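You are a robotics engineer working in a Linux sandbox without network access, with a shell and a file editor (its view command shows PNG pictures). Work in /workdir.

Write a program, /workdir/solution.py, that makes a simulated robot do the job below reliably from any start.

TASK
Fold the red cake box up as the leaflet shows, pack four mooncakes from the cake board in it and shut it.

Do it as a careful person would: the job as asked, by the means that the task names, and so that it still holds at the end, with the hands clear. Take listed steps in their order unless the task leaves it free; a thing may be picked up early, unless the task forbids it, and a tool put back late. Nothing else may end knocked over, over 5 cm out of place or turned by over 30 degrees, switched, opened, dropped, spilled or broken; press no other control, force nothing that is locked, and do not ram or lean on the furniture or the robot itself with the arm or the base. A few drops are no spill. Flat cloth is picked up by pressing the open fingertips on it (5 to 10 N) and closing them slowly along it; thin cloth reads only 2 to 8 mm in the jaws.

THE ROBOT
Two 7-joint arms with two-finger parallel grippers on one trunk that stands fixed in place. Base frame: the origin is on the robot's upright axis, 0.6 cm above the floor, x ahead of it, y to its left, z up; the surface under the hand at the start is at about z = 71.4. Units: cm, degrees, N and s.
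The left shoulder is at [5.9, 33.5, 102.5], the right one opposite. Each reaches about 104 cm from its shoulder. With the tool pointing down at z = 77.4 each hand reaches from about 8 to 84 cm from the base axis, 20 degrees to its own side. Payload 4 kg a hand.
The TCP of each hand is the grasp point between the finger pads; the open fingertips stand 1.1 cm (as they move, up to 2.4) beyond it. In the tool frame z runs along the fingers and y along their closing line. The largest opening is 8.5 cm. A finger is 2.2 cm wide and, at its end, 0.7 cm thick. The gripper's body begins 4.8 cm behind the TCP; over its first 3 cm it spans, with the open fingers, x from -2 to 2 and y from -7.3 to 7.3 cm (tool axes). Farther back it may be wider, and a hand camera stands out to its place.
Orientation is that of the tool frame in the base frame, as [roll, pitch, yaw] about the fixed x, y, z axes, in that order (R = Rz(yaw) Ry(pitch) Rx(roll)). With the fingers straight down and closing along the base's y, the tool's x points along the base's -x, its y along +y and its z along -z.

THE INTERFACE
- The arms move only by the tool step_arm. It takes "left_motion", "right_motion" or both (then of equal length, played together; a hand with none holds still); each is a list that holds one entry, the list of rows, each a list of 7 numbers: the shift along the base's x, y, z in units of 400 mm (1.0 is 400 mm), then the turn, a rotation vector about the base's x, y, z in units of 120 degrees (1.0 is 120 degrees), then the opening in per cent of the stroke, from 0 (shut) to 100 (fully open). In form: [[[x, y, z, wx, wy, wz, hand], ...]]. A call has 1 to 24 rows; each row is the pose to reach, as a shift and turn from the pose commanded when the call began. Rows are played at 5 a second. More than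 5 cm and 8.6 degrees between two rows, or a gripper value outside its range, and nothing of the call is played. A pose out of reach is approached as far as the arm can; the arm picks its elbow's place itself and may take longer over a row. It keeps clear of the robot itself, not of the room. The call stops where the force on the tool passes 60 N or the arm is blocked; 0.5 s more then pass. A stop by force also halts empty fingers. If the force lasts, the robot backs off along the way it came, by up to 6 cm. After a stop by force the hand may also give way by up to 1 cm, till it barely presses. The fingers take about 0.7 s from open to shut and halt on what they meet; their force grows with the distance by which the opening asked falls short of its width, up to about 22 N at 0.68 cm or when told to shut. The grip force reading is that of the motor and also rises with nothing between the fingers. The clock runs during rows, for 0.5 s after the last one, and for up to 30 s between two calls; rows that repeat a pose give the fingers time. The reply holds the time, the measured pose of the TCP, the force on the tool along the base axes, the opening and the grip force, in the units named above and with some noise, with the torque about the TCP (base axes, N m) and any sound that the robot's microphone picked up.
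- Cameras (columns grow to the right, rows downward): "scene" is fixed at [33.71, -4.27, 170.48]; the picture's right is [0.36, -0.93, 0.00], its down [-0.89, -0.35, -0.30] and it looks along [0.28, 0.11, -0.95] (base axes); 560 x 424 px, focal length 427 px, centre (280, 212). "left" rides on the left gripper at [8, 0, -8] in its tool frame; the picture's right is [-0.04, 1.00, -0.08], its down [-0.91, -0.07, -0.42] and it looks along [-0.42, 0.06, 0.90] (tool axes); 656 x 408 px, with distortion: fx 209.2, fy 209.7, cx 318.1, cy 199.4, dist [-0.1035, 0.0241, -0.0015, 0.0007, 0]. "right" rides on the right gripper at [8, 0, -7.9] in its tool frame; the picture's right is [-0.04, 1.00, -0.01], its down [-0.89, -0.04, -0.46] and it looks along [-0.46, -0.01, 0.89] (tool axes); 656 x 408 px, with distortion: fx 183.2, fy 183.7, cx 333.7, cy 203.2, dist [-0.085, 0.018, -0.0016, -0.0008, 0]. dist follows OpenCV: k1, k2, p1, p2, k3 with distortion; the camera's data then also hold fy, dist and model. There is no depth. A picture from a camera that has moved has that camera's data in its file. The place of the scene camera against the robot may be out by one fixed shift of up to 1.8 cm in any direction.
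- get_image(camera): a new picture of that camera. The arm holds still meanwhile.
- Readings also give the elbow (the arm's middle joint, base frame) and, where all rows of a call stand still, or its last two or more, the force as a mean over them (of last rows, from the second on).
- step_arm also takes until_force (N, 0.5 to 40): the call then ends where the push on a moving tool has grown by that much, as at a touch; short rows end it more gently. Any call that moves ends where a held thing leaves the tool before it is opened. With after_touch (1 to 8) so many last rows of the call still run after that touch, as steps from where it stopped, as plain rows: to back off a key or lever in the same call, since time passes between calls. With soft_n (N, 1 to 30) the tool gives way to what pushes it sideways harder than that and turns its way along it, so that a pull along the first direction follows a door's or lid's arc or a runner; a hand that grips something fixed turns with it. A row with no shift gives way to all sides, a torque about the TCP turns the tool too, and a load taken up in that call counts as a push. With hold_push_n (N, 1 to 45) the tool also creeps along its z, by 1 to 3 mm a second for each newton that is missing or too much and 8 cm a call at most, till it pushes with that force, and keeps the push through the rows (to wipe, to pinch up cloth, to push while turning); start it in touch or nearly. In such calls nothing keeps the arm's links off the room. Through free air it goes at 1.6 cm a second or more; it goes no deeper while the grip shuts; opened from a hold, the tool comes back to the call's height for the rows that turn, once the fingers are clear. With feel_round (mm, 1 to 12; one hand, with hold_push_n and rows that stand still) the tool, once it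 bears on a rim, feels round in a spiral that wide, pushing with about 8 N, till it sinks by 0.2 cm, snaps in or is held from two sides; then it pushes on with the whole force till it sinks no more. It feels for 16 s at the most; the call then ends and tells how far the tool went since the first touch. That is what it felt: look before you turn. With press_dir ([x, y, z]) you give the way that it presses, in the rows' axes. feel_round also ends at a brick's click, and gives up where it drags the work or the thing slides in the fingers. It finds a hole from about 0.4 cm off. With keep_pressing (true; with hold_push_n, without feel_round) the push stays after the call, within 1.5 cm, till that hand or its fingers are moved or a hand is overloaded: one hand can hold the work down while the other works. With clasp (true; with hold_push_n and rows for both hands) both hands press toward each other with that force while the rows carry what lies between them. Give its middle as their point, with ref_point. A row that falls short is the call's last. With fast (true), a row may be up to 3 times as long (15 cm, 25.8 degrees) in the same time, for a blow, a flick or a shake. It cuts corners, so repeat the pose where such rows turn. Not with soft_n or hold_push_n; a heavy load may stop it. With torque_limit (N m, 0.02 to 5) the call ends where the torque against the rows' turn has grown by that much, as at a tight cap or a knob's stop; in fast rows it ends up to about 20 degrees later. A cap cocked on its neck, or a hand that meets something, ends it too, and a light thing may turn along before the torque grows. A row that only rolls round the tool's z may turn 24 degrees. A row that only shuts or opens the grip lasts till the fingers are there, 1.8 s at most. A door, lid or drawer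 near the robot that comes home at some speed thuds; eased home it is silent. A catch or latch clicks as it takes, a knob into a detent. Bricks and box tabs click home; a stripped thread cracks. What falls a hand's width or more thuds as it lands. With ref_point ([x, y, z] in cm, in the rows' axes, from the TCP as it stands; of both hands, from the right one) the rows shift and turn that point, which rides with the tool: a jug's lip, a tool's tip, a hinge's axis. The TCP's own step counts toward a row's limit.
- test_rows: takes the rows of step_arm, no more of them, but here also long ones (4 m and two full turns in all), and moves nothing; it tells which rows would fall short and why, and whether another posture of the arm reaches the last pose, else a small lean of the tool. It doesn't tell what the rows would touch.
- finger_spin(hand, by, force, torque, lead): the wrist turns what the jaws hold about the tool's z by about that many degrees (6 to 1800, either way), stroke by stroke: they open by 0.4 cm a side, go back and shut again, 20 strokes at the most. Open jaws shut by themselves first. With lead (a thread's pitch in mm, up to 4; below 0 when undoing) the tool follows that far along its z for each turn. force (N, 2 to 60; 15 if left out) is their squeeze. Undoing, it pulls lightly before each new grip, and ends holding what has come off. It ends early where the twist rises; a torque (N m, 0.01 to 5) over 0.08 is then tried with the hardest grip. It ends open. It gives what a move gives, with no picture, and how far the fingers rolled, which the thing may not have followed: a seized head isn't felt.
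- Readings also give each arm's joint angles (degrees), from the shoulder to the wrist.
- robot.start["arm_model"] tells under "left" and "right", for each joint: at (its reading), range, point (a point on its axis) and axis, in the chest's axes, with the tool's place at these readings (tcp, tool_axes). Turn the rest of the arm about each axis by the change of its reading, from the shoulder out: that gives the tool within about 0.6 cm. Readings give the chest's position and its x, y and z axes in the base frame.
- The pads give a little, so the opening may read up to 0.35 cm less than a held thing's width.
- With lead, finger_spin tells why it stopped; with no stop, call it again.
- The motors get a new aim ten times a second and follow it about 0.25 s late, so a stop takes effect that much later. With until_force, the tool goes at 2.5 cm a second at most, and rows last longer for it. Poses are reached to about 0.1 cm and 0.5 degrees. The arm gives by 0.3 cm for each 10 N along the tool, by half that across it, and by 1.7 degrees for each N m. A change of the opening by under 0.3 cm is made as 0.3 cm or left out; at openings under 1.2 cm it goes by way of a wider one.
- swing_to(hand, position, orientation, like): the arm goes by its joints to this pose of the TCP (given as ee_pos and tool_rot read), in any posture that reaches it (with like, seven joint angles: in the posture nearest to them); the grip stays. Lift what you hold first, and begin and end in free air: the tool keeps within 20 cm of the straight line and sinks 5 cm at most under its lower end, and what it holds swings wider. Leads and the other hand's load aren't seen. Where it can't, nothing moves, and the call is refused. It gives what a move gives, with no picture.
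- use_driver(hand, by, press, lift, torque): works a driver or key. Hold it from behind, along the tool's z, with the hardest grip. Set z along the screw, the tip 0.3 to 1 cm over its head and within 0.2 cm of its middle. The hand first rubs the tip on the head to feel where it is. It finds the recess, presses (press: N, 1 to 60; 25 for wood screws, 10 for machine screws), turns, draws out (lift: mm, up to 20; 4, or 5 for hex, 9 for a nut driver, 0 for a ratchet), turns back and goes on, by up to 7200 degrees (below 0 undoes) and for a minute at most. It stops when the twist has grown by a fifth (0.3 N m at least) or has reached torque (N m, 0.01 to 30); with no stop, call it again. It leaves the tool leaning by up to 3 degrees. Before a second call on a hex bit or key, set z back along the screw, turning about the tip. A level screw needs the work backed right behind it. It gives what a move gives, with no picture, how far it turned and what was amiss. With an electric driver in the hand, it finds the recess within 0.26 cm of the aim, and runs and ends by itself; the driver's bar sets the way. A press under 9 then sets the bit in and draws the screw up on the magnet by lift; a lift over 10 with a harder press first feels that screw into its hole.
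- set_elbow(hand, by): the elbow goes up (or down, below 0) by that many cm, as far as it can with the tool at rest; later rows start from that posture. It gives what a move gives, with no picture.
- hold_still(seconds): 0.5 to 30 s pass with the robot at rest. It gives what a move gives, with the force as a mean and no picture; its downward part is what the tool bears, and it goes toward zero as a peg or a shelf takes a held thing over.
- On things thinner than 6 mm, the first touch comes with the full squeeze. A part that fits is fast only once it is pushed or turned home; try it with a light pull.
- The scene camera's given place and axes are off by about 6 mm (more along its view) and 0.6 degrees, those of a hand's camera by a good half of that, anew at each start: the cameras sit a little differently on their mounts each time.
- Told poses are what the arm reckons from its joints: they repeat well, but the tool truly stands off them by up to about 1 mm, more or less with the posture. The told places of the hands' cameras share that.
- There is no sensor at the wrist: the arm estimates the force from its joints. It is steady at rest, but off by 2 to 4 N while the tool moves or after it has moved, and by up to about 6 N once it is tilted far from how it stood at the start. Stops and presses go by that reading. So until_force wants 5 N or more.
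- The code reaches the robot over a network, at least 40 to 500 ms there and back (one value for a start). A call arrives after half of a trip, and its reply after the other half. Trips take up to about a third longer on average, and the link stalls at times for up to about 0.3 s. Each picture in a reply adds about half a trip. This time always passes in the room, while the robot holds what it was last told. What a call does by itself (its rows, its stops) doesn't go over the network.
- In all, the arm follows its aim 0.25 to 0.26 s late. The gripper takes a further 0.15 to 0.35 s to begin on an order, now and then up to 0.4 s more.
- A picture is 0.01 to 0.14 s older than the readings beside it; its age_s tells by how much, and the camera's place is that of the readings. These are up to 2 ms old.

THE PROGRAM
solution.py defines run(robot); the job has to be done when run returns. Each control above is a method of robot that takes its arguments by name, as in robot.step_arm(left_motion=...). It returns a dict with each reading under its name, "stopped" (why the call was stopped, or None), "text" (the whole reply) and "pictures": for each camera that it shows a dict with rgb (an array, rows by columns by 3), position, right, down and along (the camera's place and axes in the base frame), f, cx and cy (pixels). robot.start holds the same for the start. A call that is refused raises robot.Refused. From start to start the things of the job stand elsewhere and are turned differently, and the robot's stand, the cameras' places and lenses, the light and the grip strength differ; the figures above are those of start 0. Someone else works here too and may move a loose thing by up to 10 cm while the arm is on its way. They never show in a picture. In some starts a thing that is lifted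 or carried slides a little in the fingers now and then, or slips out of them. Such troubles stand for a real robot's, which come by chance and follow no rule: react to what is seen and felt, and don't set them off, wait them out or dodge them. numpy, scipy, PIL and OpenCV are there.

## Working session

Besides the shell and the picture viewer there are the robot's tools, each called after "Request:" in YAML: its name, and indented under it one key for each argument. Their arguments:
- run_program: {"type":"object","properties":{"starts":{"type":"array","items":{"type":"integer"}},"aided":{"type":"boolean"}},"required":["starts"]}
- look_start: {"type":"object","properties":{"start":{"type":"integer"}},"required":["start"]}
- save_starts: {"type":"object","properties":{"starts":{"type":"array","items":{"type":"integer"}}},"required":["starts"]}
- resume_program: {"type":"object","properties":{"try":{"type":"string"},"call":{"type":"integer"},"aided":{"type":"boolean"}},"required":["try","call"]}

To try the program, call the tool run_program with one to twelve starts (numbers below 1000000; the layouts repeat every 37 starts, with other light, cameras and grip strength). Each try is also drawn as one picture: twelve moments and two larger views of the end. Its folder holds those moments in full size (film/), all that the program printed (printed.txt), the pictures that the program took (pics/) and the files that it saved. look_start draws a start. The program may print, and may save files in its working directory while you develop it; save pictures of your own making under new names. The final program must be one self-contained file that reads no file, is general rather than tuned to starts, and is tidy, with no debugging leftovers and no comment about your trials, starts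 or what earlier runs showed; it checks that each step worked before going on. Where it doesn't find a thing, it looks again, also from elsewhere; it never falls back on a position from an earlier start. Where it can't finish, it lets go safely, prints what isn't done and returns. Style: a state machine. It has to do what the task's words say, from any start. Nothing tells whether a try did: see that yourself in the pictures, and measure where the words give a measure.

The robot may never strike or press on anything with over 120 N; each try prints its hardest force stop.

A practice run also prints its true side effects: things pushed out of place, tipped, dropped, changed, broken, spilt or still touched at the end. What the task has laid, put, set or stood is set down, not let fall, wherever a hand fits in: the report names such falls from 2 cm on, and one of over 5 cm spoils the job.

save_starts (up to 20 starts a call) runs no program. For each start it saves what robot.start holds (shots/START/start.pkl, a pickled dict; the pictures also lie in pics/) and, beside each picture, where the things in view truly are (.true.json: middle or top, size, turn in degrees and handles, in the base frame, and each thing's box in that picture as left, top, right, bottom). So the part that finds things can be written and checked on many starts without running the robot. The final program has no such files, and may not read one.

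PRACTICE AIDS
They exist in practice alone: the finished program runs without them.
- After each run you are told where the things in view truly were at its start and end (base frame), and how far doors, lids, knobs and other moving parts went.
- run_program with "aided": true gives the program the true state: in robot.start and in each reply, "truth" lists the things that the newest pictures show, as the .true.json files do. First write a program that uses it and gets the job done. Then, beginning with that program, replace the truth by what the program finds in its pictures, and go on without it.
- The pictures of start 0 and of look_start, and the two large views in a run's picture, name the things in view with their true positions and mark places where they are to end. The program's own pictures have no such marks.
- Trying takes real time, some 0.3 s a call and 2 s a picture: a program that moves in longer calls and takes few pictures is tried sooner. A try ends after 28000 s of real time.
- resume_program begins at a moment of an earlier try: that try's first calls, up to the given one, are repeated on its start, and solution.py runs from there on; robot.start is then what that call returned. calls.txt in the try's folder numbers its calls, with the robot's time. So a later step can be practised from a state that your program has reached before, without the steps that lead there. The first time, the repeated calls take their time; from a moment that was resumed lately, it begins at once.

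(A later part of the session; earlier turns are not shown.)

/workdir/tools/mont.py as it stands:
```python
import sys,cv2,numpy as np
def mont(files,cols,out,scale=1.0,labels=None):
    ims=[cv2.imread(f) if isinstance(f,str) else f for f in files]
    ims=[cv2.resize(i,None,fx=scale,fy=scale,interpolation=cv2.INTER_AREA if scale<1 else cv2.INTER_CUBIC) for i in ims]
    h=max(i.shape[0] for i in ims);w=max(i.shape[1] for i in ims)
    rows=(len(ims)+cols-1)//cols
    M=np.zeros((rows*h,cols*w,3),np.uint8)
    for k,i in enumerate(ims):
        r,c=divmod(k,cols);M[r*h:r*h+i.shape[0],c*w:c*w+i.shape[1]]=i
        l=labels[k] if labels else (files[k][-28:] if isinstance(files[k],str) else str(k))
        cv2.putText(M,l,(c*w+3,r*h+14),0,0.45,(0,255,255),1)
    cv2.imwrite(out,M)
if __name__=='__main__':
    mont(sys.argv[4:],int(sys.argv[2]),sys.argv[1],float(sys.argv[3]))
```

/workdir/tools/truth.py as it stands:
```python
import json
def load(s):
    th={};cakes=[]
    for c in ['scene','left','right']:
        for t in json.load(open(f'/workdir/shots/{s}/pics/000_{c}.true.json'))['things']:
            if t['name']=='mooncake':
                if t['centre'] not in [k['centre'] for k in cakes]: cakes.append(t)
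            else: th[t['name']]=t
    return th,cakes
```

View /workdir/v/a.png

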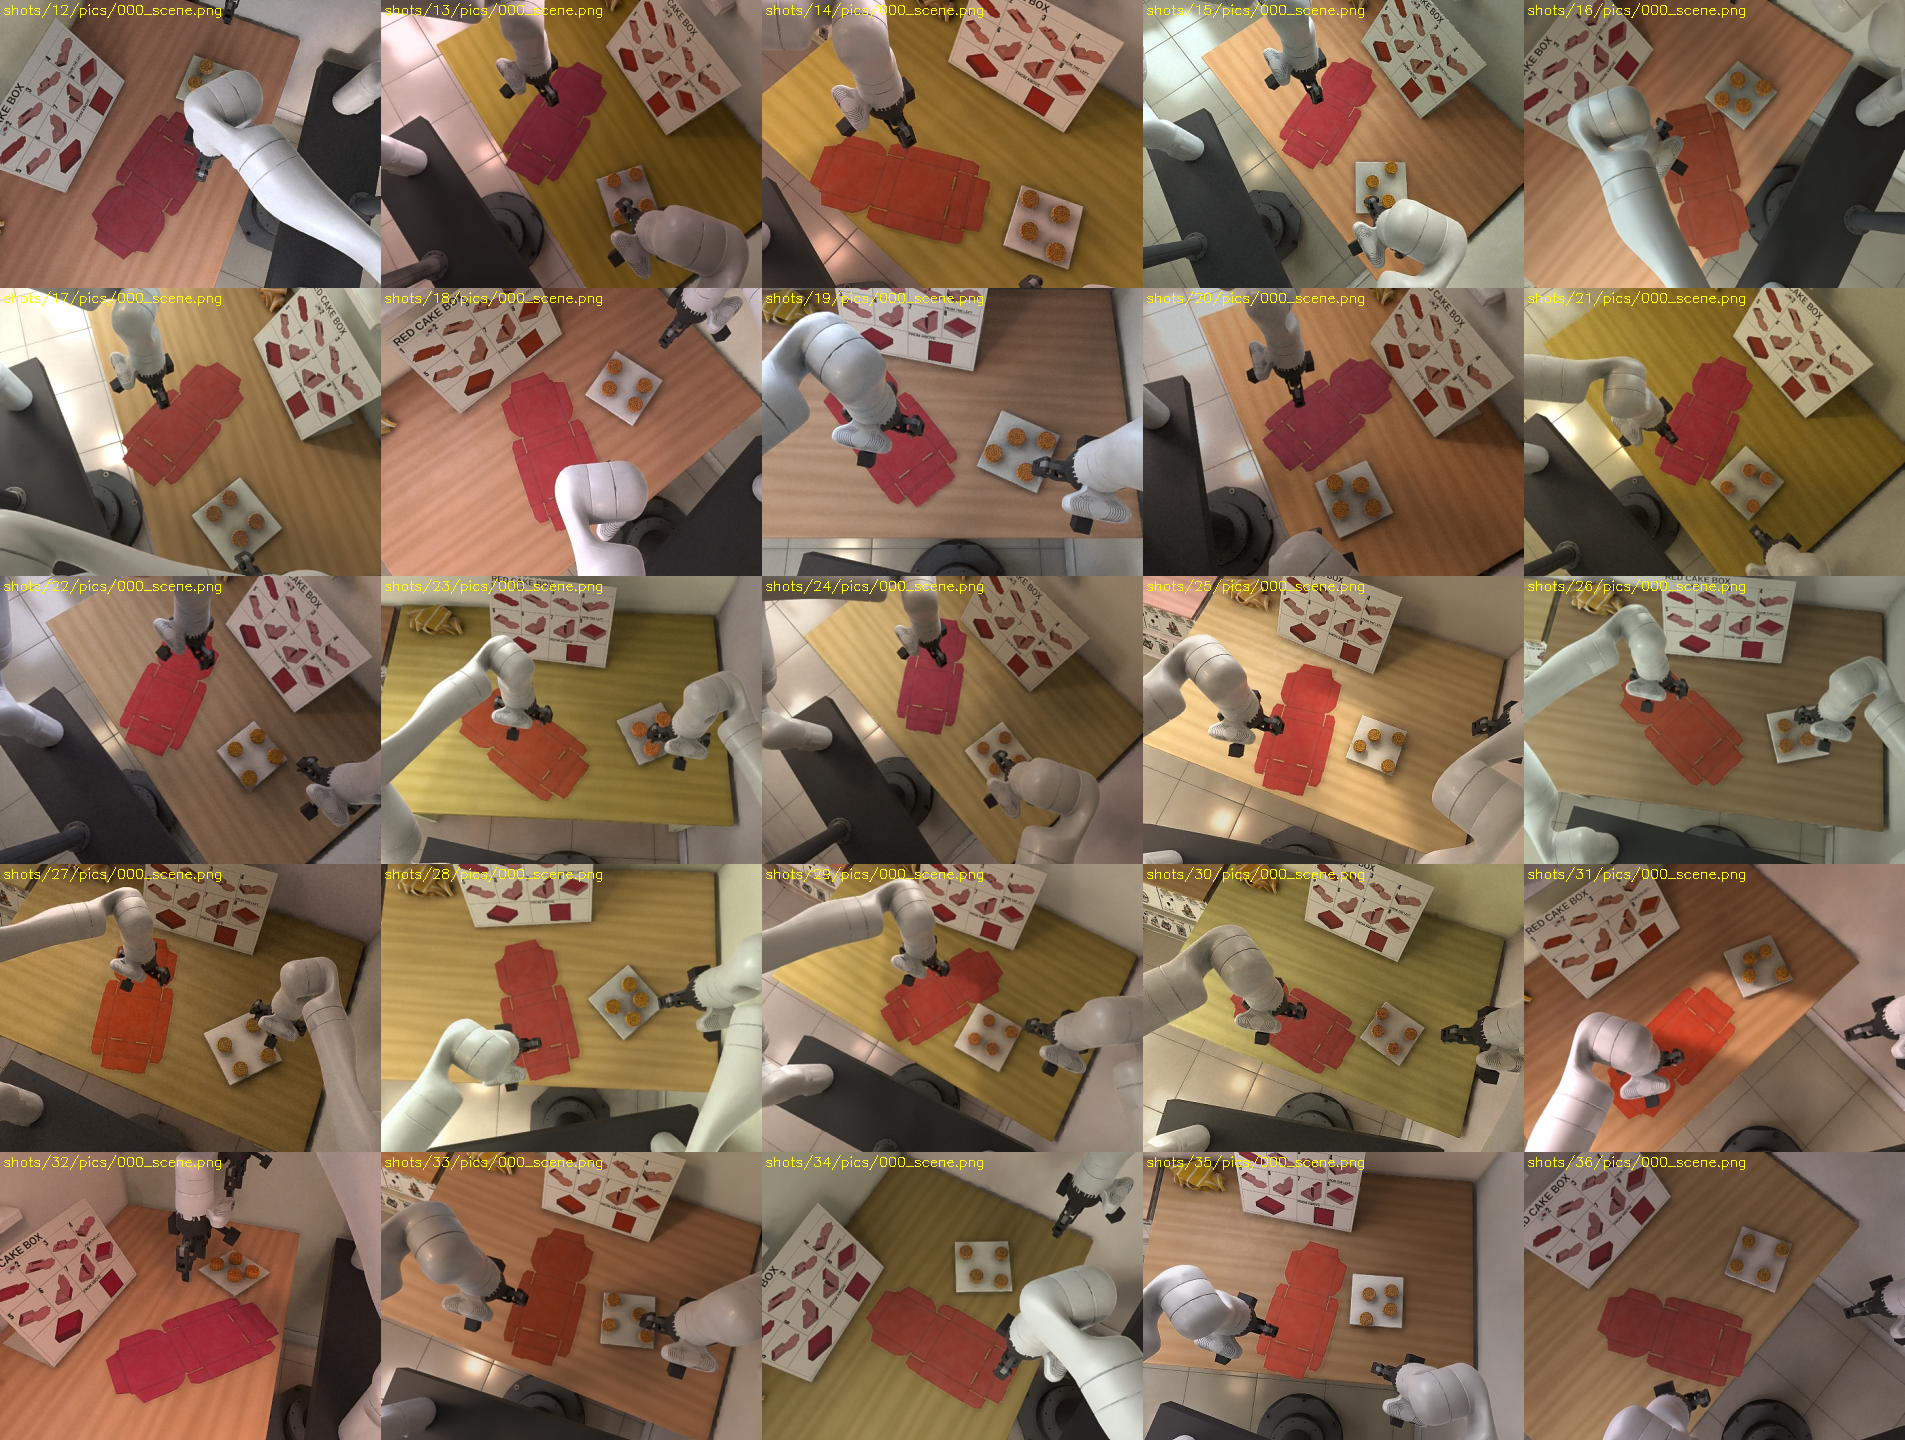

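```bash
cd /workdir && python3 - <<'E'
import sys,pickle,numpy as np;sys.path.insert(0,'tools')
from truth import load
from collections import defaultdict
D=defaultdict(lambda: defaultdict(list))
np.set_printoptions(precision=2,suppress=True)
for s in range(37):
    th,cakes=load(s)
    b=th['red cake box']
    c=np.array(b['centre'])
    try:
        v=np.array(th['red cake box right side']['centre'])-np.array(th['red cake box left side']['centre'])
        y=np.arctan2(v[1],v[0])
    except KeyError: y=np.radians(b['yaw'])
    R=np.array([[np.cos(y),-np.sin(y),0],[np.sin(y),np.cos(y),0],[0,0,1]])
    for n,t in th.items():
        if n=='cake board': continue
        for k in ['centre','pivot','top']:
            if k in t: D[n][k].append(R.T@(np.array(t[k])-c))
        if 'axis' in t: D[n]['axis'].append(R.T@np.array(t['axis']));D[n]['now'].append([t['now']]);D[n]['so'].append(t['shut_open'])
        if 'handles' in t: D[n]['h'].append(R.T@(np.array(t['handles'][0])-c))
for n in sorted(D):
    print(n,len(list(D[n].values())[0]),{k:np.mean(v,0).round(2).tolist() for k,v in D[n].items()}, 'sd',{k:np.std(v,0).max().round(2) for k,v in D[n].items()})
for s in range(0,37,4):
    d=pickle.load(open(f'shots/{s}/start.pkl','rb'))
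    print(s,d['left_ee_pos'],d['right_ee_pos'],d['chest position'],d['left_joint angles'],d['pictures']['left']['f'],d['pictures']['right']['f'],d['pictures']['left']['rgb'].shape,d['pictures']['scene']['rgb'].shape)
E
pip list 2>/dev/null
```

```text
red cake box 37 {'centre': [0.0, 0.0, 0.0]} sd {'centre': np.float64(0.0)}
red cake box back wall 37 {'centre': [-0.01, 10.32, 0.0], 'pivot': [-0.01, 8.15, 0.0], 'axis': [1.0, 0.0, 0.0], 'now': [0.0], 'so': [90.0, 0.0]} sd {'centre': np.float64(0.05), 'pivot': np.float64(0.05), 'axis': np.float64(0.0), 'now': np.float64(0.0), 'so': np.float64(0.0)}
red cake box front wall 33 {'centre': [0.01, -10.33, 0.0], 'pivot': [0.0, -8.17, 0.0], 'axis': [-1.0, -0.0, 0.0], 'now': [0.0], 'so': [90.0, 0.0]} sd {'centre': np.float64(0.05), 'pivot': np.float64(0.05), 'axis': np.float64(0.0), 'now': np.float64(0.0), 'so': np.float64(0.0)}
red cake box inner wall 21 {'centre': [-0.0, -15.28, 0.0], 'pivot': [-0.0, -13.16, 0.0], 'axis': [-1.0, -0.0, 0.0], 'now': [0.0], 'so': [90.0, 0.0], 'h': [0.01, -16.57, 0.0]} sd {'centre': np.float64(0.05), 'pivot': np.float64(0.04), 'axis': np.float64(0.0), 'now': np.float64(0.0), 'so': np.float64(0.0), 'h': np.float64(0.05)}
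red cake box inside 37 {'top': [-0.01, 0.17, 0.14]} sd {'top': np.float64(0.05)}
red cake box left back ear 32 {'centre': [-9.8, 10.24, 0.0], 'pivot': [-9.89, 7.81, 0.0], 'axis': [1.0, 0.0, 0.0], 'now': [0.0], 'so': [90.0, 0.0], 'h': [-8.92, 12.06, 0.0]} sd {'centre': np.float64(0.05), 'pivot': np.float64(0.05), 'axis': np.float64(0.0), 'now': np.float64(0.0), 'so': np.float64(0.0), 'h': np.float64(0.06)}
red cake box left front ear 28 {'centre': [-9.79, -10.55, 0.0], 'pivot': [-9.87, -7.85, 0.0], 'axis': [-1.0, -0.0, 0.0], 'now': [0.0], 'so': [90.0, 0.0], 'h': [-8.9, -12.64, 0.0]} sd {'centre': np.float64(0.04), 'pivot': np.float64(0.04), 'axis': np.float64(0.0), 'now': np.float64(0.0), 'so': np.float64(0.0), 'h': np.float64(0.05)}
red cake box left lid wing 9 {'centre': [-8.85, 20.39, 0.0], 'pivot': [-7.24, 20.09, 0.0], 'axis': [-0.0, 1.0, 0.0], 'now': [0.0], 'so': [90.0, 0.0], 'h': [-9.93, 21.32, 0.0]} sd {'centre': np.float64(0.04), 'pivot': np.float64(0.06), 'axis': np.float64(0.0), 'now': np.float64(0.0), 'so': np.float64(0.0), 'h': np.float64(0.05)}
red cake box left side 37 {'centre': [-9.82, -0.01, 0.0], 'pivot': [-7.66, -0.02, 0.0], 'axis': [-0.0, 1.0, 0.0], 'now': [0.0], 'so': [90.0, 0.0]} sd {'centre': np.float64(0.04), 'pivot': np.float64(0.04), 'axis': np.float64(0.0), 'now': np.float64(0.0), 'so': np.float64(0.0)}
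red cake box lid 14 {'centre': [-0.0, 20.12, 0.0], 'pivot': [-0.01, 12.45, 0.0], 'axis': [1.0, 0.0, 0.0], 'now': [0.0], 'so': [90.0, 0.0]} sd {'centre': np.float64(0.06), 'pivot': np.float64(0.05), 'axis': np.float64(0.0), 'now': np.float64(0.0), 'so': np.float64(0.0)}
red cake box lid flap 4 {'centre': [-0.07, 29.45, 0.0], 'pivot': [-0.06, 27.73, 0.0], 'axis': [1.0, 0.0, 0.0], 'now': [0.0], 'so': [90.0, 0.0], 'h': [-0.09, 30.43, 0.0]} sd {'centre': np.float64(0.04), 'pivot': np.float64(0.04), 'axis': np.float64(0.0), 'now': np.float64(0.0), 'so': np.float64(0.0), 'h': np.float64(0.05)}
red cake box right back ear 29 {'centre': [9.79, 10.27, 0.0], 'pivot': [9.87, 7.83, 0.0], 'axis': [1.0, 0.0, 0.0], 'now': [0.0], 'so': [90.0, 0.0], 'h': [9.36, 12.08, 0.0]} sd {'centre': np.float64(0.05), 'pivot': np.float64(0.05), 'axis': np.float64(0.0), 'now': np.float64(0.0), 'so': np.float64(0.0), 'h': np.float64(0.05)}
red cake box right front ear 27 {'centre': [9.79, -10.52, 0.0], 'pivot': [9.88, -7.82, 0.0], 'axis': [-1.0, -0.0, 0.0], 'now': [0.0], 'so': [90.0, 0.0], 'h': [9.38, -12.62, 0.0]} sd {'centre': np.float64(0.05), 'pivot': np.float64(0.05), 'axis': np.float64(0.0), 'now': np.float64(0.0), 'so': np.float64(0.0), 'h': np.float64(0.04)}
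red cake box right lid wing 12 {'centre': [8.83, 20.42, 0.0], 'pivot': [7.19, 20.13, 0.0], 'axis': [-0.0, -1.0, 0.0], 'now': [0.0], 'so': [90.0, 0.0], 'h': [9.89, 21.36, 0.0]} sd {'centre': np.float64(0.05), 'pivot': np.float64(0.06), 'axis': np.float64(0.0), 'now': np.float64(0.0), 'so': np.float64(0.0), 'h': np.float64(0.04)}
red cake box right side 35 {'centre': [9.82, -0.0, 0.0], 'pivot': [7.64, -0.0, 0.0], 'axis': [0.0, -1.0, 0.0], 'now': [0.0], 'so': [90.0, 0.0]} sd {'centre': np.float64(0.04), 'pivot': np.float64(0.04), 'axis': np.float64(0.0), 'now': np.float64(0.0), 'so': np.float64(0.0)}
red cake box wall top 27 {'centre': [0.0, -12.83, 0.0], 'pivot': [0.01, -12.47, 0.0], 'axis': [-1.0, -0.0, 0.0], 'now': [0.0], 'so': [90.0, 0.0]} sd {'centre': np.float64(0.04), 'pivot': np.float64(0.05), 'axis': np.float64(0.0), 'now': np.float64(0.0), 'so': np.float64(0.0)}
0 [50.45, 20.24, 102.72] [51.31, -17.79, 102.21] [0.0, -0.02, 102.49] [-12.3, 28.5, -45.5, 81.3, 20.3, 78.5, 146.3] 209.2 183.2 (408, 656, 3) (424, 560, 3)
4 [53.41, 10.0, 102.2] [45.99, -29.02, 103.31] [-0.01, 0.01, 102.49] [10.5, 34.0, -28.6, 68.0, 15.7, 81.7, 142.9] 206.3 180.2 (408, 656, 3) (424, 560, 3)
8 [51.85, 16.26, 96.83] [55.02, -30.11, 98.67] [0.01, -0.02, 102.48] [-3.7, 33.5, -39.5, 83.3, 21.8, 71.0, 141.8] 208.9 234.4 (408, 656, 3) (424, 560, 3)
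12 [45.69, 4.88, 100.94] [51.36, -37.19, 98.63] [0.01, -0.01, 102.47] [23.4, 27.4, -19.0, 79.2, 8.9, 75.0, 137.3] 193.7 207.7 (408, 656, 3) (424, 560, 3)
16 [51.89, 16.09, 103.5] [58.05, -36.63, 96.41] [0.02, -0.01, 102.46] [-4.6, 31.4, -43.2, 74.6, 21.1, 82.0, 142.8] 233.1 202.2 (408, 656, 3) (424, 560, 3)
20 [51.75, 16.53, 97.8] [47.74, -25.93, 102.37] [0.0, -0.01, 102.5] [-6.7, 34.2, -44.8, 82.5, 24.4, 73.4, 139.9] 223.7 221.2 (408, 656, 3) (424, 560, 3)
24 [56.15, 27.9, 96.31] [52.08, -15.4, 103.55] [0.02, -0.01, 102.48] [-22.1, 39.4, -50.5, 80.2, 30.5, 74.6, 150.0] 213.8 266.9 (408, 656, 3) (424, 560, 3)
28 [45.58, 6.22, 97.6] [49.69, -36.27, 106.16] [0.0, 0.0, 102.47] [20.9, 27.9, -20.4, 84.9, 10.1, 69.0, 137.4] 216.7 207.4 (408, 656, 3) (424, 560, 3)
32 [50.66, 19.64, 99.4] [51.93, -15.96, 101.02] [0.01, 0.01, 102.48] [-12.6, 31.4, -47.5, 84.7, 23.6, 74.2, 142.9] 233.4 200.1 (408, 656, 3) (424, 560, 3)
36 [49.22, 22.89, 102.53] [56.51, -27.24, 96.52] [-0.02, 0.0, 102.48] [-29.0, 40.8, -79.0, 84.7, 39.9, 86.9, 130.8] 206.3 224.3 (408, 656, 3) (424, 560, 3)
```

```bash
cd /workdir && mkdir -p dev && cat > dev/lib.py <<'E'
import numpy as np, cv2, time, pickle, os, sys
from scipy.spatial.transform import Rotation as Rot
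np.set_printoptions(precision=2, suppress=True, linewidth=200)
A = lambda *a: np.array(a, float)
def unit(v):
    v = np.asarray(v, float); return v / np.linalg.norm(v)
def rot(axis, deg):
    return Rot.from_rotvec(unit(axis) * np.radians(deg)).as_matrix()
def tool(z, x=None, y=None):
    z = unit(z)
    if x is not None:
        x = np.asarray(x, float); x = unit(x - z * (x @ z)); y = np.cross(z, x)
    else:
        y = np.asarray(y, float); y = unit(y - z * (y @ z)); x = np.cross(y, z)
    return np.column_stack([x, y, z])
X, Y, Z = np.eye(3)
class Bot:
    def __init__(s, robot):
        s.r = robot; s.last = robot.start; s.cmd = {}; s.n = 0
        for h in ('left', 'right'):
            s.cmd[h] = [*s.meas(h), min(100, s.last[h + '_finger_gap'] / 8.5 * 100)]
            if s.cmd[h][2] < 6: s.cmd[h][2] = 0
        s.th = {}
        s.take(robot.start)
    def take(s, rep):
        if rep.get('truth'):
            t = rep['truth']
            if isinstance(t, dict):
                t = t.get('things', t)
            s.cakes = []
            for k in t:
                if k['name'] == 'mooncake': s.cakes.append(k)
                else: s.th[k['name'].replace('red cake box ', '')] = k
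    def meas(s, h):
        return A(*s.last[h + '_ee_pos']), Rot.from_euler('xyz', s.last[h + '_tool_rot'], degrees=True).as_matrix()
    def force(s, h): return A(*s.last[h + '_contact_force'])
    def sync(s, h): s.cmd[h][:2] = s.meas(h)
    def pic(s, cam):
        rep = s.r.get_image(camera=cam); s.n += 1; s.take(rep)
        return rep['pictures'][cam]
    def interp(s, h, wps, step=4.0, dstep=8.0, n=None):
        p, R, g = s.cmd[h]; out = []
        for w in wps:
            q = p if w[0] is None else np.asarray(w[0], float)
            S = R if len(w) < 2 or w[1] is None else w[1]
            gg = g if len(w) < 3 or w[2] is None else w[2]
            rv = Rot.from_matrix(S @ R.T).as_rotvec()
            k = n or max(1, int(np.ceil(max(np.linalg.norm(q - p) / step, np.degrees(np.linalg.norm(rv)) / dstep) - 1e-6)))
            for i in range(1, k + 1):
                out.append((p + (q - p) * i / k, Rot.from_rotvec(rv * i / k).as_matrix() @ R, gg))
            p, R, g = q, S, gg
        return out
    def play(s, paths, **kw):
        n = max(len(v) for v in paths.values())
        paths = {h: v + [v[-1]] * (n - len(v)) for h, v in paths.items()}
        for i in range(0, n, 24):
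            args = {}
            for h, v in paths.items():
                p, R, g = s.cmd[h]
                args[h + '_motion'] = [[[*((q - p) / 40).tolist(), *(np.degrees(Rot.from_matrix(S @ R.T).as_rotvec()) / 120).tolist(), float(gg)] for q, S, gg in v[i:i + 24]]]
            s.last = s.r.step_arm(**args, **kw); s.n += 1; s.take(s.last)
            for h, v in paths.items():
                s.cmd[h] = list(v[i:i + 24][-1])
                if s.last['stopped'] or 'hold_push_n' in kw or 'soft_n' in kw: s.sync(h)
            if s.last['stopped']:
                print('  call', s.n, 'stopped:', s.last['stopped']); return False
        return True
    def go(s, h, *wps, step=4.0, dstep=8.0, **kw):
        return s.play({h: s.interp(h, wps, step, dstep)}, **kw)
    def swing(s, h, p, R, like=None):
        kw = {} if like is None else {'like': [float(a) for a in like]}
        s.last = s.r.swing_to(hand=h, position=[float(a) for a in p], orientation=Rot.from_matrix(R).as_euler('xyz', degrees=True).tolist(), **kw); s.n += 1
        s.sync(h)
    def show(s, h, tag=''):
        p, R = s.meas(h)
        print(f'[{s.n}] t={s.last["time_s"]} {tag} {h} p', p, 'err', p - s.cmd[h][0], 'rerr', np.degrees(Rot.from_matrix(R @ s.cmd[h][1].T).as_rotvec()), 'F', s.force(h), 'gap', s.last[h + '_finger_gap'], s.last[h + '_grip_force'], 'q', np.round(s.last[h + '_joint angles']).astype(int))
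    def box(s):
        b = s.th['red cake box']
        yaw = b['yaw']
        if 'left side' in s.th and 'right side' in s.th:
            v = A(*s.th['right side']['pivot']) - A(*s.th['left side']['pivot']); yaw = np.degrees(np.arctan2(v[1], v[0]))
        return A(*b['centre']), rot(Z, yaw)
    def state(s, tag='', cam='scene'):
        old = s.th; s.th = {}
        s.pic(cam); b = s.th.get('red cake box', {})
        print(f'[{s.n}]', tag, 'BOX', b.get('centre'), b.get('yaw'), b.get('tilt'), {k: v['now'] for k, v in s.th.items() if 'now' in v})
        s.th = {**old, **s.th}
E
cat > dev/mk.sh <<'E'
#!/bin/bash
cd /workdir; cat dev/lib.py "$@" > solution.py; python3 -m py_compile solution.py
E
chmod +x dev/mk.sh
python3 - <<'E'
import json,numpy as np
c=json.load(open('shots/0/pics/000_scene.json'))
for u,v in [(167,85),(321,126)]:
    d=np.array(c['along'])+np.array(c['right'])*(u-280)/c['f']+np.array(c['down'])*(v-212)/c['f']
    p=np.array(c['position']);print(p+d*(71.4-p[2])/d[2])
E
cat > dev/e1.py <<'E'
def run(robot):
    b = Bot(robot)
    print(os.getcwd(), type(robot.start['truth']), [k['name'] for k in robot.start['truth']] if isinstance(robot.start['truth'], list) else robot.start['truth'].keys())
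    c, RB = b.box()
    t0=time.time()
    b.go('left', (A(66, 12, 100), tool([0.6,-0.0,-1], x=[-1,0,0])))
    print(time.time()-t0, b.last.keys(), b.last['text'])
    b.pic('left'); print(time.time()-t0)
    Rd = tool(-Z, x=-X)
    for yy in (-10, 5, 22):
        b.go('left', (c + RB @ A(0, yy, 0) + A(4,0,9), Rd))
        b.state(cam='left')
    b.go('left', (A(50, 6, 92), tool(-Z, x=-X), 0))
    b.go('right', (A(50, -10, 92), tool([0,1,-0.4], x=[-1,0,0]), 100))
    b.show('right')
    b.pic('right')
    b.go('left', (A(50, 6, 92), tool(-Z, x=[-0.01,-1,0]), 0))
    b.show('left')
    b.pic('right')
    b.go('left', (None, None, 100))
    b.pic('right')
E
dev/mk.sh dev/e1.py
```

```text
[85.23956195 48.32808952 71.4       ]
[88.60714306  5.65632457 71.4       ]
```

Request:
run_program:
  starts: [0]
  aided: true

```text
start 0: the program ran to its end; ended at 17 s after 15 calls; force stops 0; side effects: none; picture: runs/003_start0/film.png
truly, at the start (base frame, cm): red cake box middle [52.4, 16.9, 71.5], turned -54.0 degrees; mooncake middle [59.0, -17.3, 73.9], turned -100.0 degrees; red cake box inside top [52.5, 17.1, 71.7], turned -54.0 degrees; mooncake middle [55.5, -10.9, 73.9], turned 81.0 degrees; mooncake middle [64.3, -9.5, 73.9], turned 150.0 degrees; mooncake middle [59.3, -4.7, 73.9], turned 117.0 degrees; red cake box left side middle [46.6, 24.9, 71.5], turned to 0.0 degrees (shut 90.0, open 0.0); cake board middle [60.3, -9.6, 72.0], turned 130.0 degrees; red cake box back wall middle [60.7, 23.0, 71.5], turned to -0.0 degrees (shut 90.0, open 0.0); red cake box front wall middle [44.0, 10.9, 71.5], turned to -0.0 degrees (shut 90.0, open 0.0); red cake box left back ear middle [54.9, 30.9, 71.5], turned to 0.0 degrees (shut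 90.0, open 0.0); red cake box left front ear middle [38.1, 18.6, 71.5], turned to -0.0 degrees (shut 90.0, open 0.0); red cake box right side middle [58.2, 9.0, 71.5], turned to 0.0 degrees (shut 90.0, open 0.0); red cake box wall top middle [42.0, 9.4, 71.5], turned to -0.0 degrees (shut 90.0, open 0.0); red cake box inner wall middle [40.0, 7.9, 71.5], turned to 0.0 degrees (shut 90.0, open 0.0); red cake box right back ear middle [66.4, 15.1, 71.5], turned to 0.0 degrees (shut 90.0, open 0.0)
truly, at the end (base frame, cm): red cake box middle [52.4, 16.9, 71.5], turned -54.0 degrees; mooncake middle [59.0, -17.3, 73.9], turned -100.0 degrees; red cake box inside top [52.5, 17.1, 71.7], turned -54.0 degrees; mooncake middle [55.5, -10.9, 73.9], turned 81.0 degrees; mooncake middle [64.3, -9.5, 73.9], turned 150.0 degrees; mooncake middle [59.3, -4.7, 73.9], turned 117.0 degrees; red cake box right front ear middle [49.6, 2.8, 71.5], turned to -0.0 degrees (shut 90.0, open 0.0); red cake box front wall middle [44.0, 10.9, 71.5], turned to -0.0 degrees (shut 90.0, open 0.0); red cake box right side middle [58.2, 9.0, 71.5], turned to 0.0 degrees (shut 90.0, open 0.0); red cake box wall top middle [42.0, 9.4, 71.5], turned to -0.0 degrees (shut 90.0, open 0.0); red cake box inner wall middle [40.0, 7.9, 71.5], turned to 0.0 degrees (shut 90.0, open 0.0); red cake box left front ear middle [38.1, 18.6, 71.5], turned to -0.0 degrees (shut 90.0, open 0.0); cake board middle [60.3, -9.6, 72.0], turned 130.0 degrees; red cake box right back ear middle [66.4, 15.1, 71.5], turned to 0.0 degrees (shut 90.0, open 0.0); red cake box left side middle [46.6, 24.9, 71.5], turned to 0.0 degrees (shut 90.0, open 0.0); red cake box back wall middle [60.7, 23.0, 71.5], turned to -0.0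 degrees (shut 90.0, open 0.0)
truly, parts that move: red cake box left side turns from 90 (shut) to 0 (open) degrees: 0 at the start, 0 to 0 on the way, 0 at the end; red cake box back wall turns from 90 (shut) to 0 (open) degrees: -0 at the start, -0 to -0 on the way, -0 at the end; red cake box front wall turns from 90 (shut) to 0 (open) degrees: -0 at the start, -0 to -0 on the way, -0 at the end; red cake box left back ear turns from 90 (shut) to 0 (open) degrees: 0 at the start, 0 to 0 on the way, 0 at the end; red cake box left front ear turns from 90 (shut) to 0 (open) degrees: -0 at the start, -0 to -0 on the way, -0 at the end; red cake box right side turns from 90 (shut) to 0 (open) degrees: 0 at the start, 0 to 0 on the way, 0 at the end; red cake box wall top turns from 90 (shut) to 0 (open) degrees: -0 at the start, -0 to -0 on the way, -0 at the end; red cake box inner wall turns from 90 (shut) to 0 (open) degrees: 0 at the start, 0 to 0 on the way, 0 at the end
 front ear', 'red cake box right side', 'red cake box wall top', 'red cake box inner wall', 'red cake box right back ear']
1.1272625923156738 dict_keys(['stopped', 'text', 'time_s', 'left_ee_pos', 'left_tool_rot', 'left_contact_force', 'left_ft_torque', 'left_finger_gap', 'left_grip_force', 'left_joint angles', 'left_elbow', 'right_ee_pos', 'right_tool_rot', 'right_contact_force', 'right_ft_torque', 'right_finger_gap', 'right_grip_force', 'right_joint angles', 'right_elbow', "left joints allow a turn about the tool's z of", 'chest position', 'chest axes', 'truth', 'pictures']) time_s: 1.7
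left_ee_pos: [65.99, 11.97, 99.93]
left_tool_rot: [179.9, 30.7, -179.9]
left_contact_force: [1.0, -0.9, -1.4]
left_ft_torque: [0.17, 0.09, -0.02]
left_finger_gap: 8.52
left_grip_force: 0.0
left_joint angles: [5.0, 33.0, -33.5, 84.3, 46.0, 47.8, 123.9]
left_elbow: [28.6, 31.69, 137.99]
right_ee_pos: [51.31, -17.81, 102.21]
right_tool_rot: [-180.0, 0.0, 180.0]
right_contact_force: [-0.4, 0.1, 0.8]
right_ft_torque: [0.01, -0.01, -0.06]
right_finger_gap: 8.52
right_grip_force: 0.1
right_joint angles: [-7.3, 30.3, -43.2, 78.8, 20.6, 78.9, 144.2]
right_elbow: [26.59, -36.4, 139.0]
left joints allow a turn about the tool's z of: [60.0, -360.0]
chest position: [0.0, -0.02, 102.49]
chest axes: [[1.0, -0.0001, 0.0], [0.0001, 1.0, 0.0], [0.0, 0.0, 1.0]]
1.9432084560394287
[4]  BOX [52.4, 16.9, 71.5] -54.0 0 {'front wall': -0.0, 'wall top': -0.0, 'right front ear': -0.0, 'inner wall': 0.0, 'right side': 0.0, 'left front ear': -0.0, 'left side': 0.0, 'back wall': -0.0, 'right back ear': 0.0, 'left back ear': 0.0}
[6]  BOX [52.4, 16.9, 71.5] -54.0 0 {'back wall': -0.0, 'right back ear': 0.0, 'right side': 0.0, 'lid': 0.0, 'left back ear': 0.0, 'right lid wing': 0.0, 'left side': 0.0, 'left lid wing': 0.0, 'front wall': -0.0, 'right front ear': -0.0}
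[8]  BOX [52.4, 16.9, 71.5] -54.0 0 {'lid flap': 0.0, 'lid': 0.0, 'right lid wing': 0.0, 'left lid wing': 0.0, 'back wall': -0.0, 'right back ear': 0.0, 'left back ear': 0.0, 'right side': 0.0, 'left side': 0.0}
  call 10 stopped: stopped in row 6 (right hand): the arm was blocked (upper arm on something outside); the commanded pose is now the measured one
[10] t=12.0  right p [ 50.74 -13.96  97.2 ] err [0. 0. 0.] rerr [0. 0. 0.] F [0.9 0.2 0.7] gap 8.52 0.1 q [-32  38 -57  96   0  52 164]
[12] t=15.1  left p [50.04  5.89 92.02] err [ 0.04 -0.11  0.02] rerr [-0.2   0.1  -0.03] F [ 1.6  0.  -0.3] gap 0.0 11.4 q [ 20  36 -20  82  13  64  49]
```

```bash
cd /workdir && ls -R runs/003_start0 | head -70; cat runs/003_start0/calls.txt | cut -c1-200; head -c 600 runs/003_start0/printed.txt
```

```text
runs/003_start0:
calls.txt
film
film.png
pics
printed.txt
solution.py

runs/003_start0/film:
00_0s.png
01_0s.png
02_5s.png
03_5s.png
04_5s.png
05_12s.png
06_12s.png
07_17s.png
08_17s.png
09_17s.png
10_17s.png
11_17s.png

runs/003_start0/pics:
000_left.json
000_left.png
000_right.json
000_right.png
000_scene.json
000_scene.png
002_left.json
002_left.png
004_left.json
004_left.png
007_left.json
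007_left.png
009_left.json
009_left.png
013_right.json
013_right.png
015_right.json
015_right.png
017_right.json
017_right.png
1 1.7 s step_arm
2 1.8 s get_image
3 3.8 s step_arm
4 3.9 s get_image
5 5.3 s step_arm
6 5.4 s get_image
7 7.0 s step_arm
8 7.1 s get_image
9 9.5 s step_arm
10 12.0 s step_arm
11 12.1 s get_image
12 15.1 s step_arm
13 15.2 s get_image
14 17.0 s step_arm
15 17.1 s get_image
/workdir/runs/003_start0 <class 'list'> ['red cake box', 'mooncake', 'red cake box inside', 'mooncake', 'mooncake', 'mooncake', 'red cake box left side', 'cake board', 'red cake box back wall', 'red cake box front wall', 'red cake box left back ear', 'red cake box left front ear', 'red cake box right side', 'red cake box wall top', 'red cake box inner wall', 'red cake box right back ear']
1.1272625923156738 dict_keys(['stopped', 'text', 'time_s', 'left_ee_pos', 'left_tool_rot', 'left_contact_force', 'left_ft_torque', 'left_finger_gap', 'left_grip_force', 'left_joint angles', 'left_elbow', 'rig
```

View /workdir/runs/003_start0/film.png

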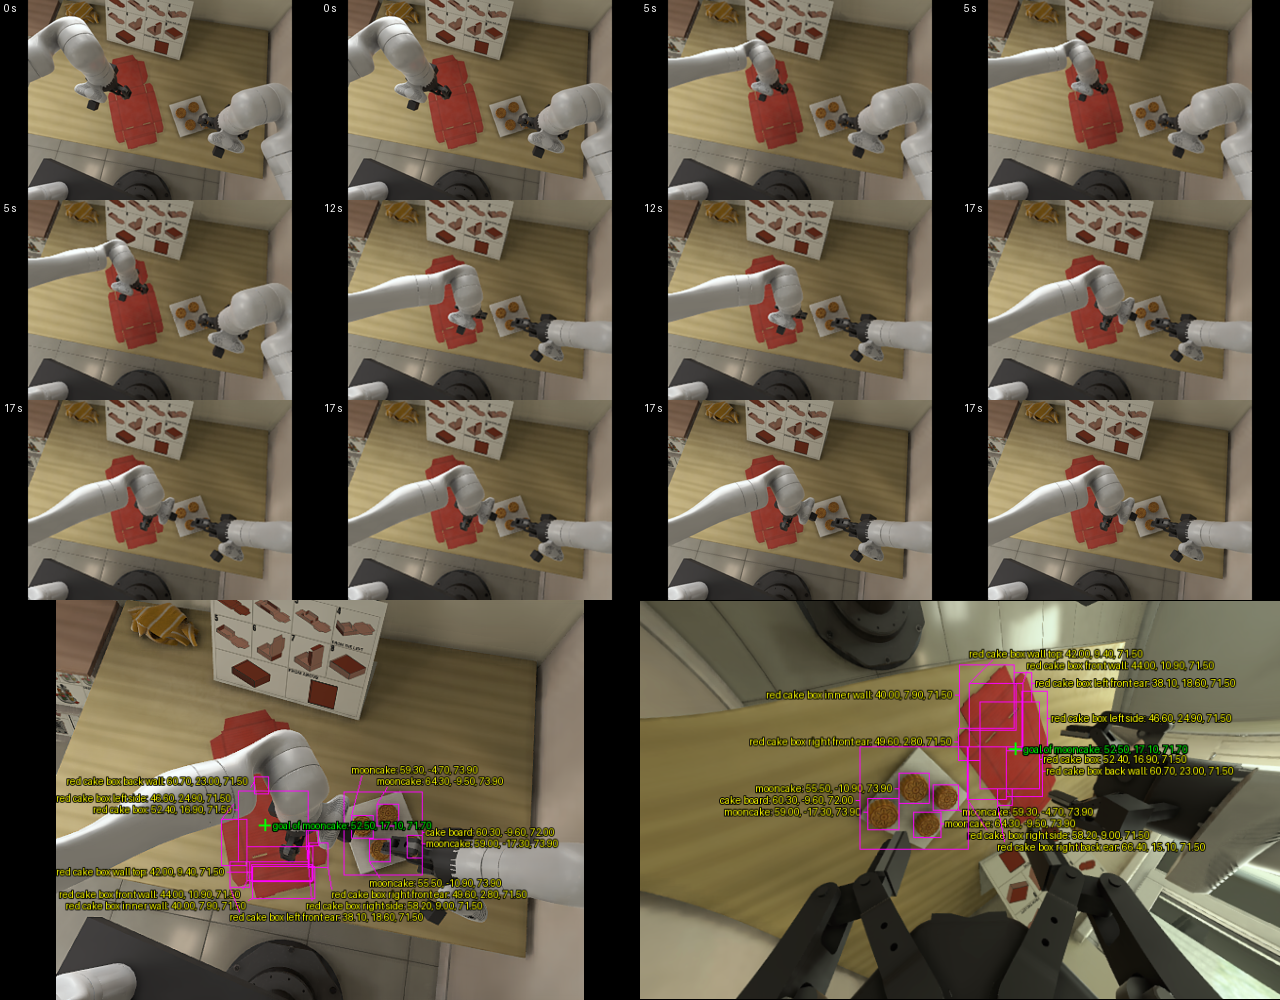

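```bash
cd /workdir && python3 - <<'E'
import cv2,sys
sys.path.insert(0,'tools')
from mont import mont
p='runs/003_start0/pics/'
i=cv2.imread(p+'002_left.png')[::-1,::-1]
cv2.imwrite('v/a.png',cv2.resize(i,None,fx=2.2,fy=2.2,interpolation=cv2.INTER_CUBIC))
mont([p+'004_left.png',p+'007_left.png',p+'009_left.png',p+'015_right.png'],2,'v/b.png',1.4)
E
```

```text
(no output)
```

View /workdir/v/a.png

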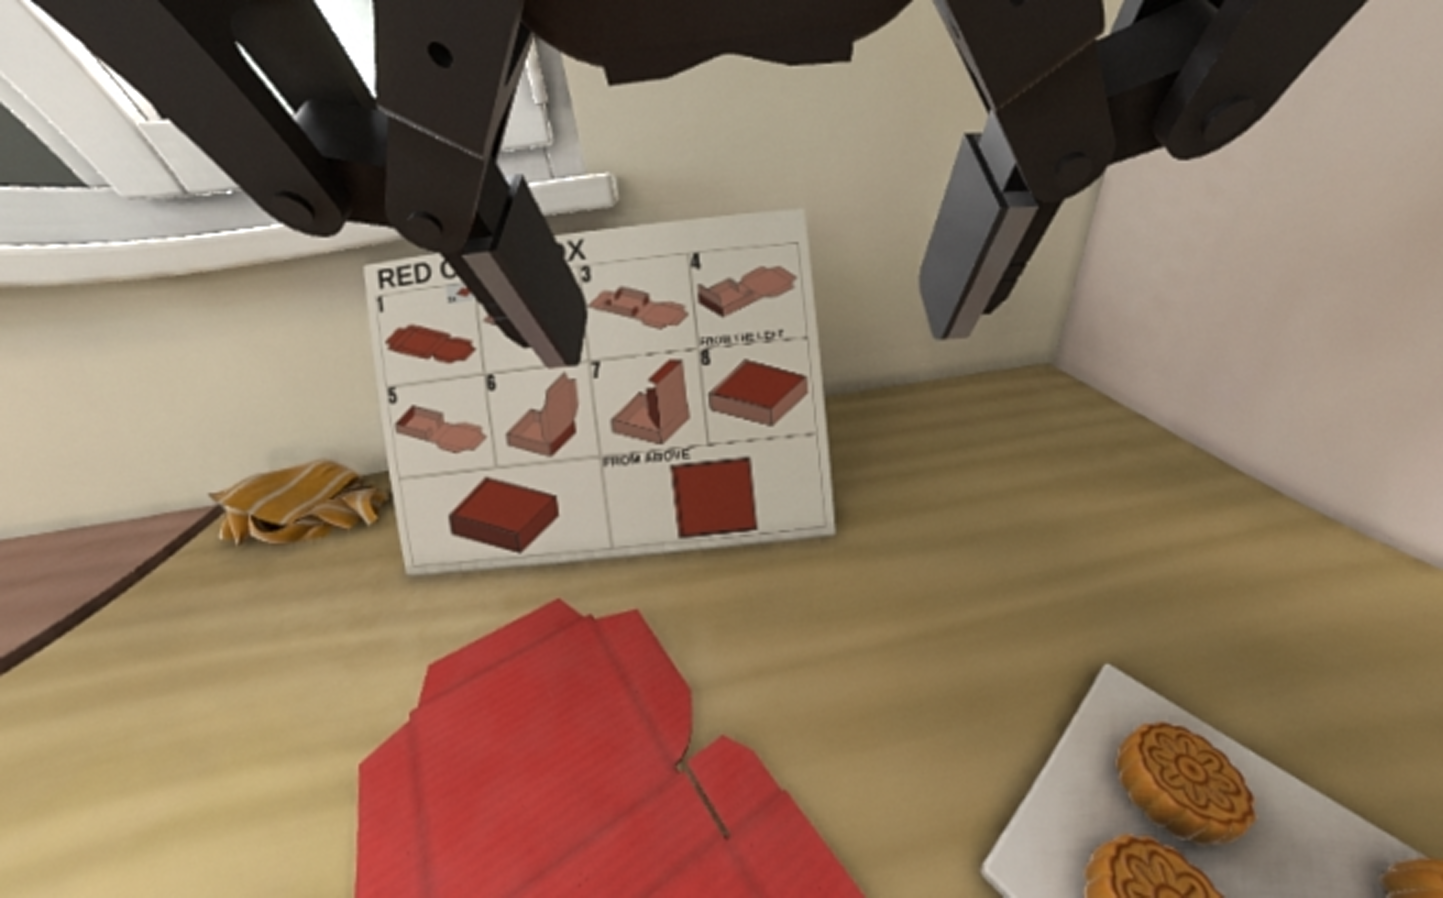

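View /workdir/v/b.png

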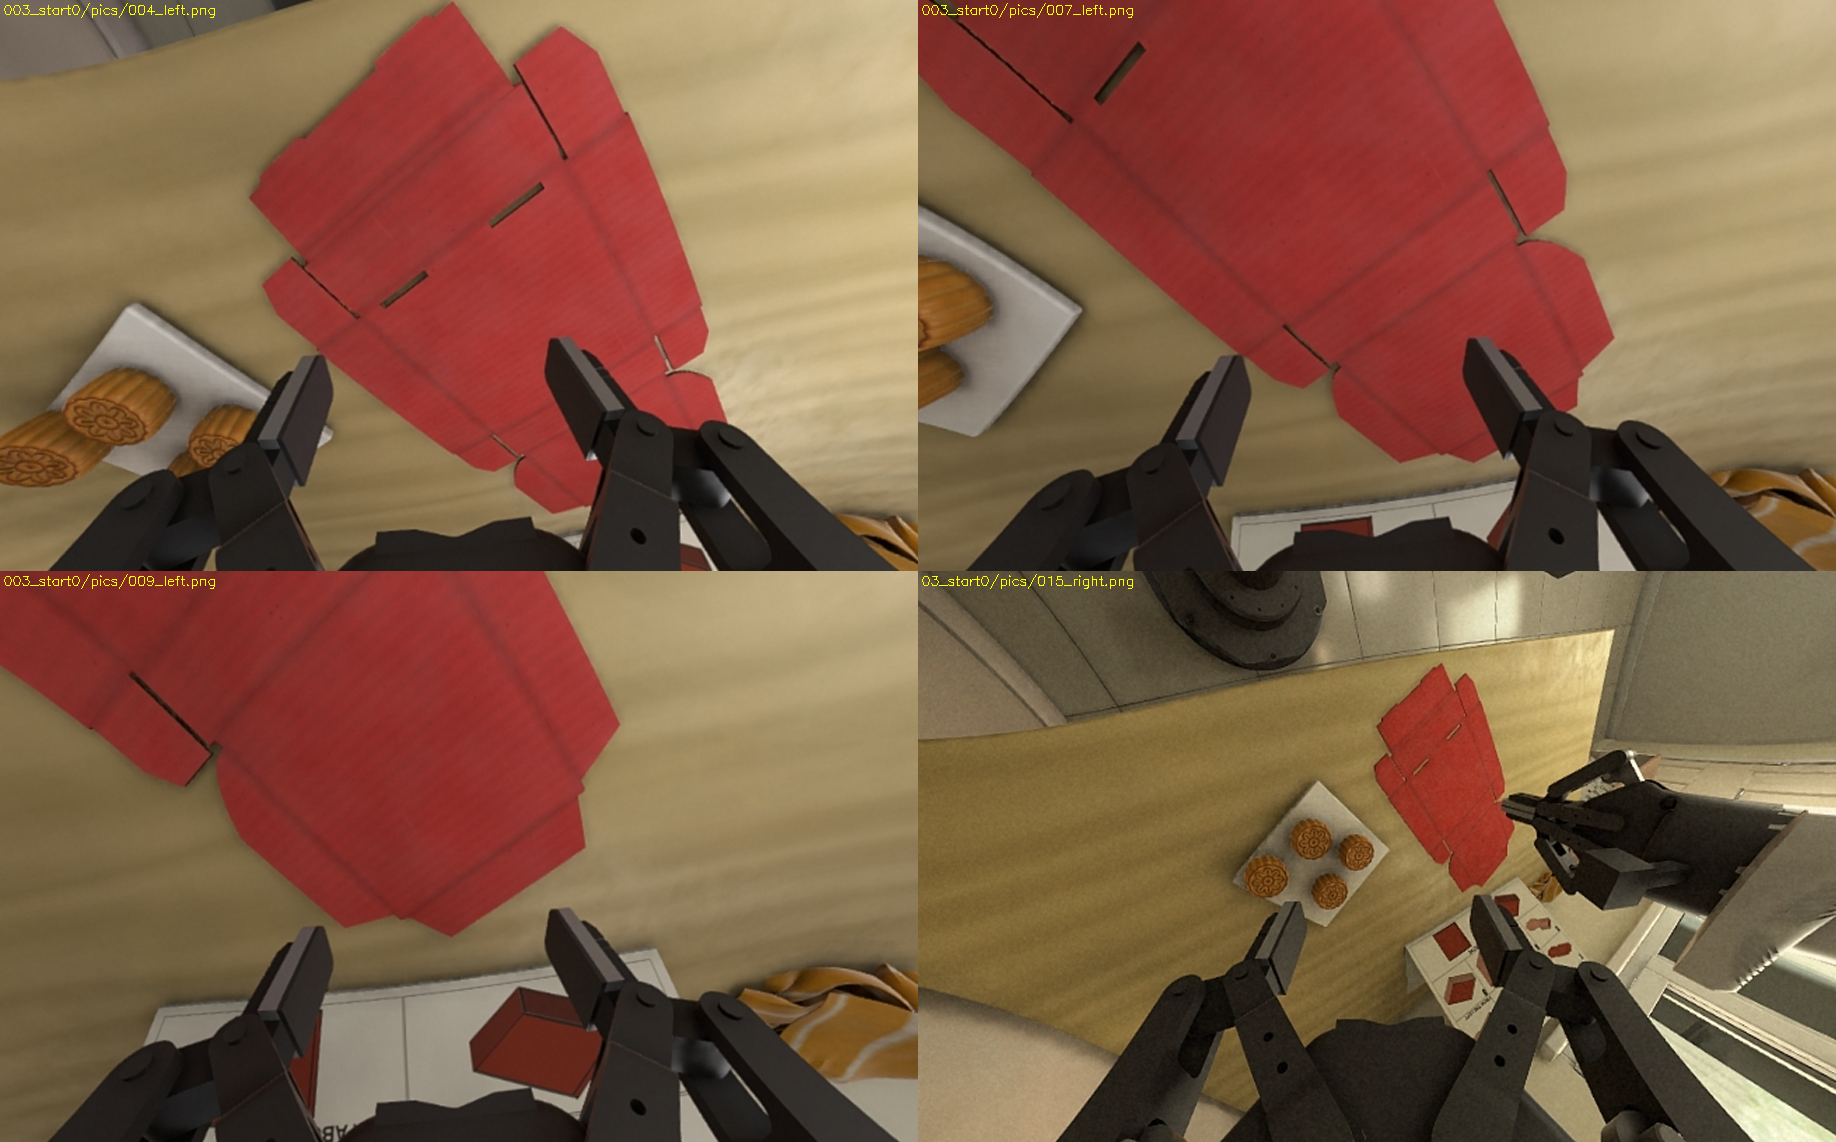

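```bash
cd /workdir && cat > tools/cam.py <<'E'
import json,cv2,numpy as np
def loadpic(f):
    c=json.load(open(f.replace('.png','.json')))
    for k in ('position','right','down','along','dist'):
        if k in c: c[k]=np.array(c[k],float)
    c['rgb']=cv2.imread(f)[:,:,::-1].copy()
    return c
def project(c,P):
    d=np.asarray(P,float)-c['position']
    z=d@c['along'];z=np.where(z<1e-3,np.nan,z)
    x=d@c['right']/z;y=d@c['down']/z
    if 'dist' in c:
        k1,k2,p1,p2,k3=c['dist'];r=x*x+y*y;k=1+r*(k1+r*(k2+r*k3))
        x,y=x*k+2*p1*x*y+p2*(r+2*x*x),y*k+p1*(r+2*y*y)+2*p2*x*y
    return np.stack([x*c['f']+c['cx'],y*c.get('fy',c['f'])+c['cy']],-1)
def ray(c,uv):
    uv=np.asarray(uv,float).reshape(-1,1,2)
    K=np.array([[c['f'],0,c['cx']],[0,c.get('fy',c['f']),c['cy']],[0,0,1]])
    n=cv2.undistortPointsIter(uv,K,c.get('dist',np.zeros(5)),None,None,(3,50,1e-9)).reshape(-1,2) if hasattr(cv2,'undistortPointsIter') else cv2.undistortPoints(uv,K,c.get('dist',np.zeros(5))).reshape(-1,2)
    return c['along']+n[:,:1]*c['right']+n[:,1:]*c['down']
def onplane(c,uv,z):
    d=ray(c,uv);return c['position']+d*((z-c['position'][2])/d[:,2:])
def ortho(c,o,ex,ey,xr,yr,res):
    xs=np.arange(xr[0],xr[1],1/res);ys=np.arange(yr[1],yr[0],-1/res)
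    P=np.asarray(o,float)+xs[None,:,None]*np.asarray(ex,float)+ys[:,None,None]*np.asarray(ey,float)
    uv=np.nan_to_num(project(c,P),nan=-99).astype(np.float32)
    return cv2.remap(c['rgb'],uv[...,0]-.5,uv[...,1]-.5,cv2.INTER_CUBIC)[:,:,::-1].copy()
def grid(im,xr,yr,res,step=1,lab=2):
    o=im.copy()
    for x in np.arange(np.ceil(xr[0]/step)*step,xr[1],step):
        u=int(round((x-xr[0])*res));cv2.line(o,(u,0),(u,im.shape[0]),(255,255,255),1)
    for y in np.arange(np.ceil(yr[0]/step)*step,yr[1],step):
        v=int(round((yr[1]-y)*res));cv2.line(o,(0,v),(im.shape[1],v),(255,255,255),1)
    im=cv2.addWeighted(im,.8,o,.2,0)
    for x in np.arange(np.ceil(xr[0]/lab)*lab,xr[1],lab): cv2.putText(im,'%d'%x,(int((x-xr[0])*res),12),0,.4,(255,0,0),1)
    for y in np.arange(np.ceil(yr[0]/lab)*lab,yr[1],lab): cv2.putText(im,'%d'%y,(0,int((yr[1]-y)*res)),0,.4,(255,0,0),1)
    return im
E
python3 - <<'E'
import sys;sys.path.insert(0,'tools')
from cam import *
print(cv2.__version__)
p='runs/003_start0/pics/'
y=np.radians(-53.8);ex=[np.cos(y),np.sin(y),0];ey=[-np.sin(y),np.cos(y),0]
ims=[]
for f,yr in (('009_left',(12,33)),('007_left',(4,16)),('004_left',(-19,-5))):
    c=loadpic(p+f+'.png')
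    ims.append(grid(ortho(c,[52.38,16.94,71.68],ex,ey,(-14,14),yr,32),(-14,14),yr,32))
cv2.imwrite('v/a.png',np.vstack(ims))
ims=[]
from truth import load
for s in (0,5,8,9,14,16,23,29,31,36,10,17):
    th,_=load(s)
    c=loadpic(f'shots/{s}/pics/000_scene.png')
    im=grid(ortho(c,[0,0,th['red cake box']['foot_top_z'][0]],[0,-1,0],[1,0,0],(-70,80),(0,130),3),(-70,80),(0,130),3,10,20)
    cv2.putText(im,str(s),(200,380),0,1,(0,255,255),2);ims.append(im)
cv2.imwrite('v/b.png',np.vstack([np.hstack(ims[i:i+4]) for i in (0,4,8)]))
E
```

```text
4.12.0
```

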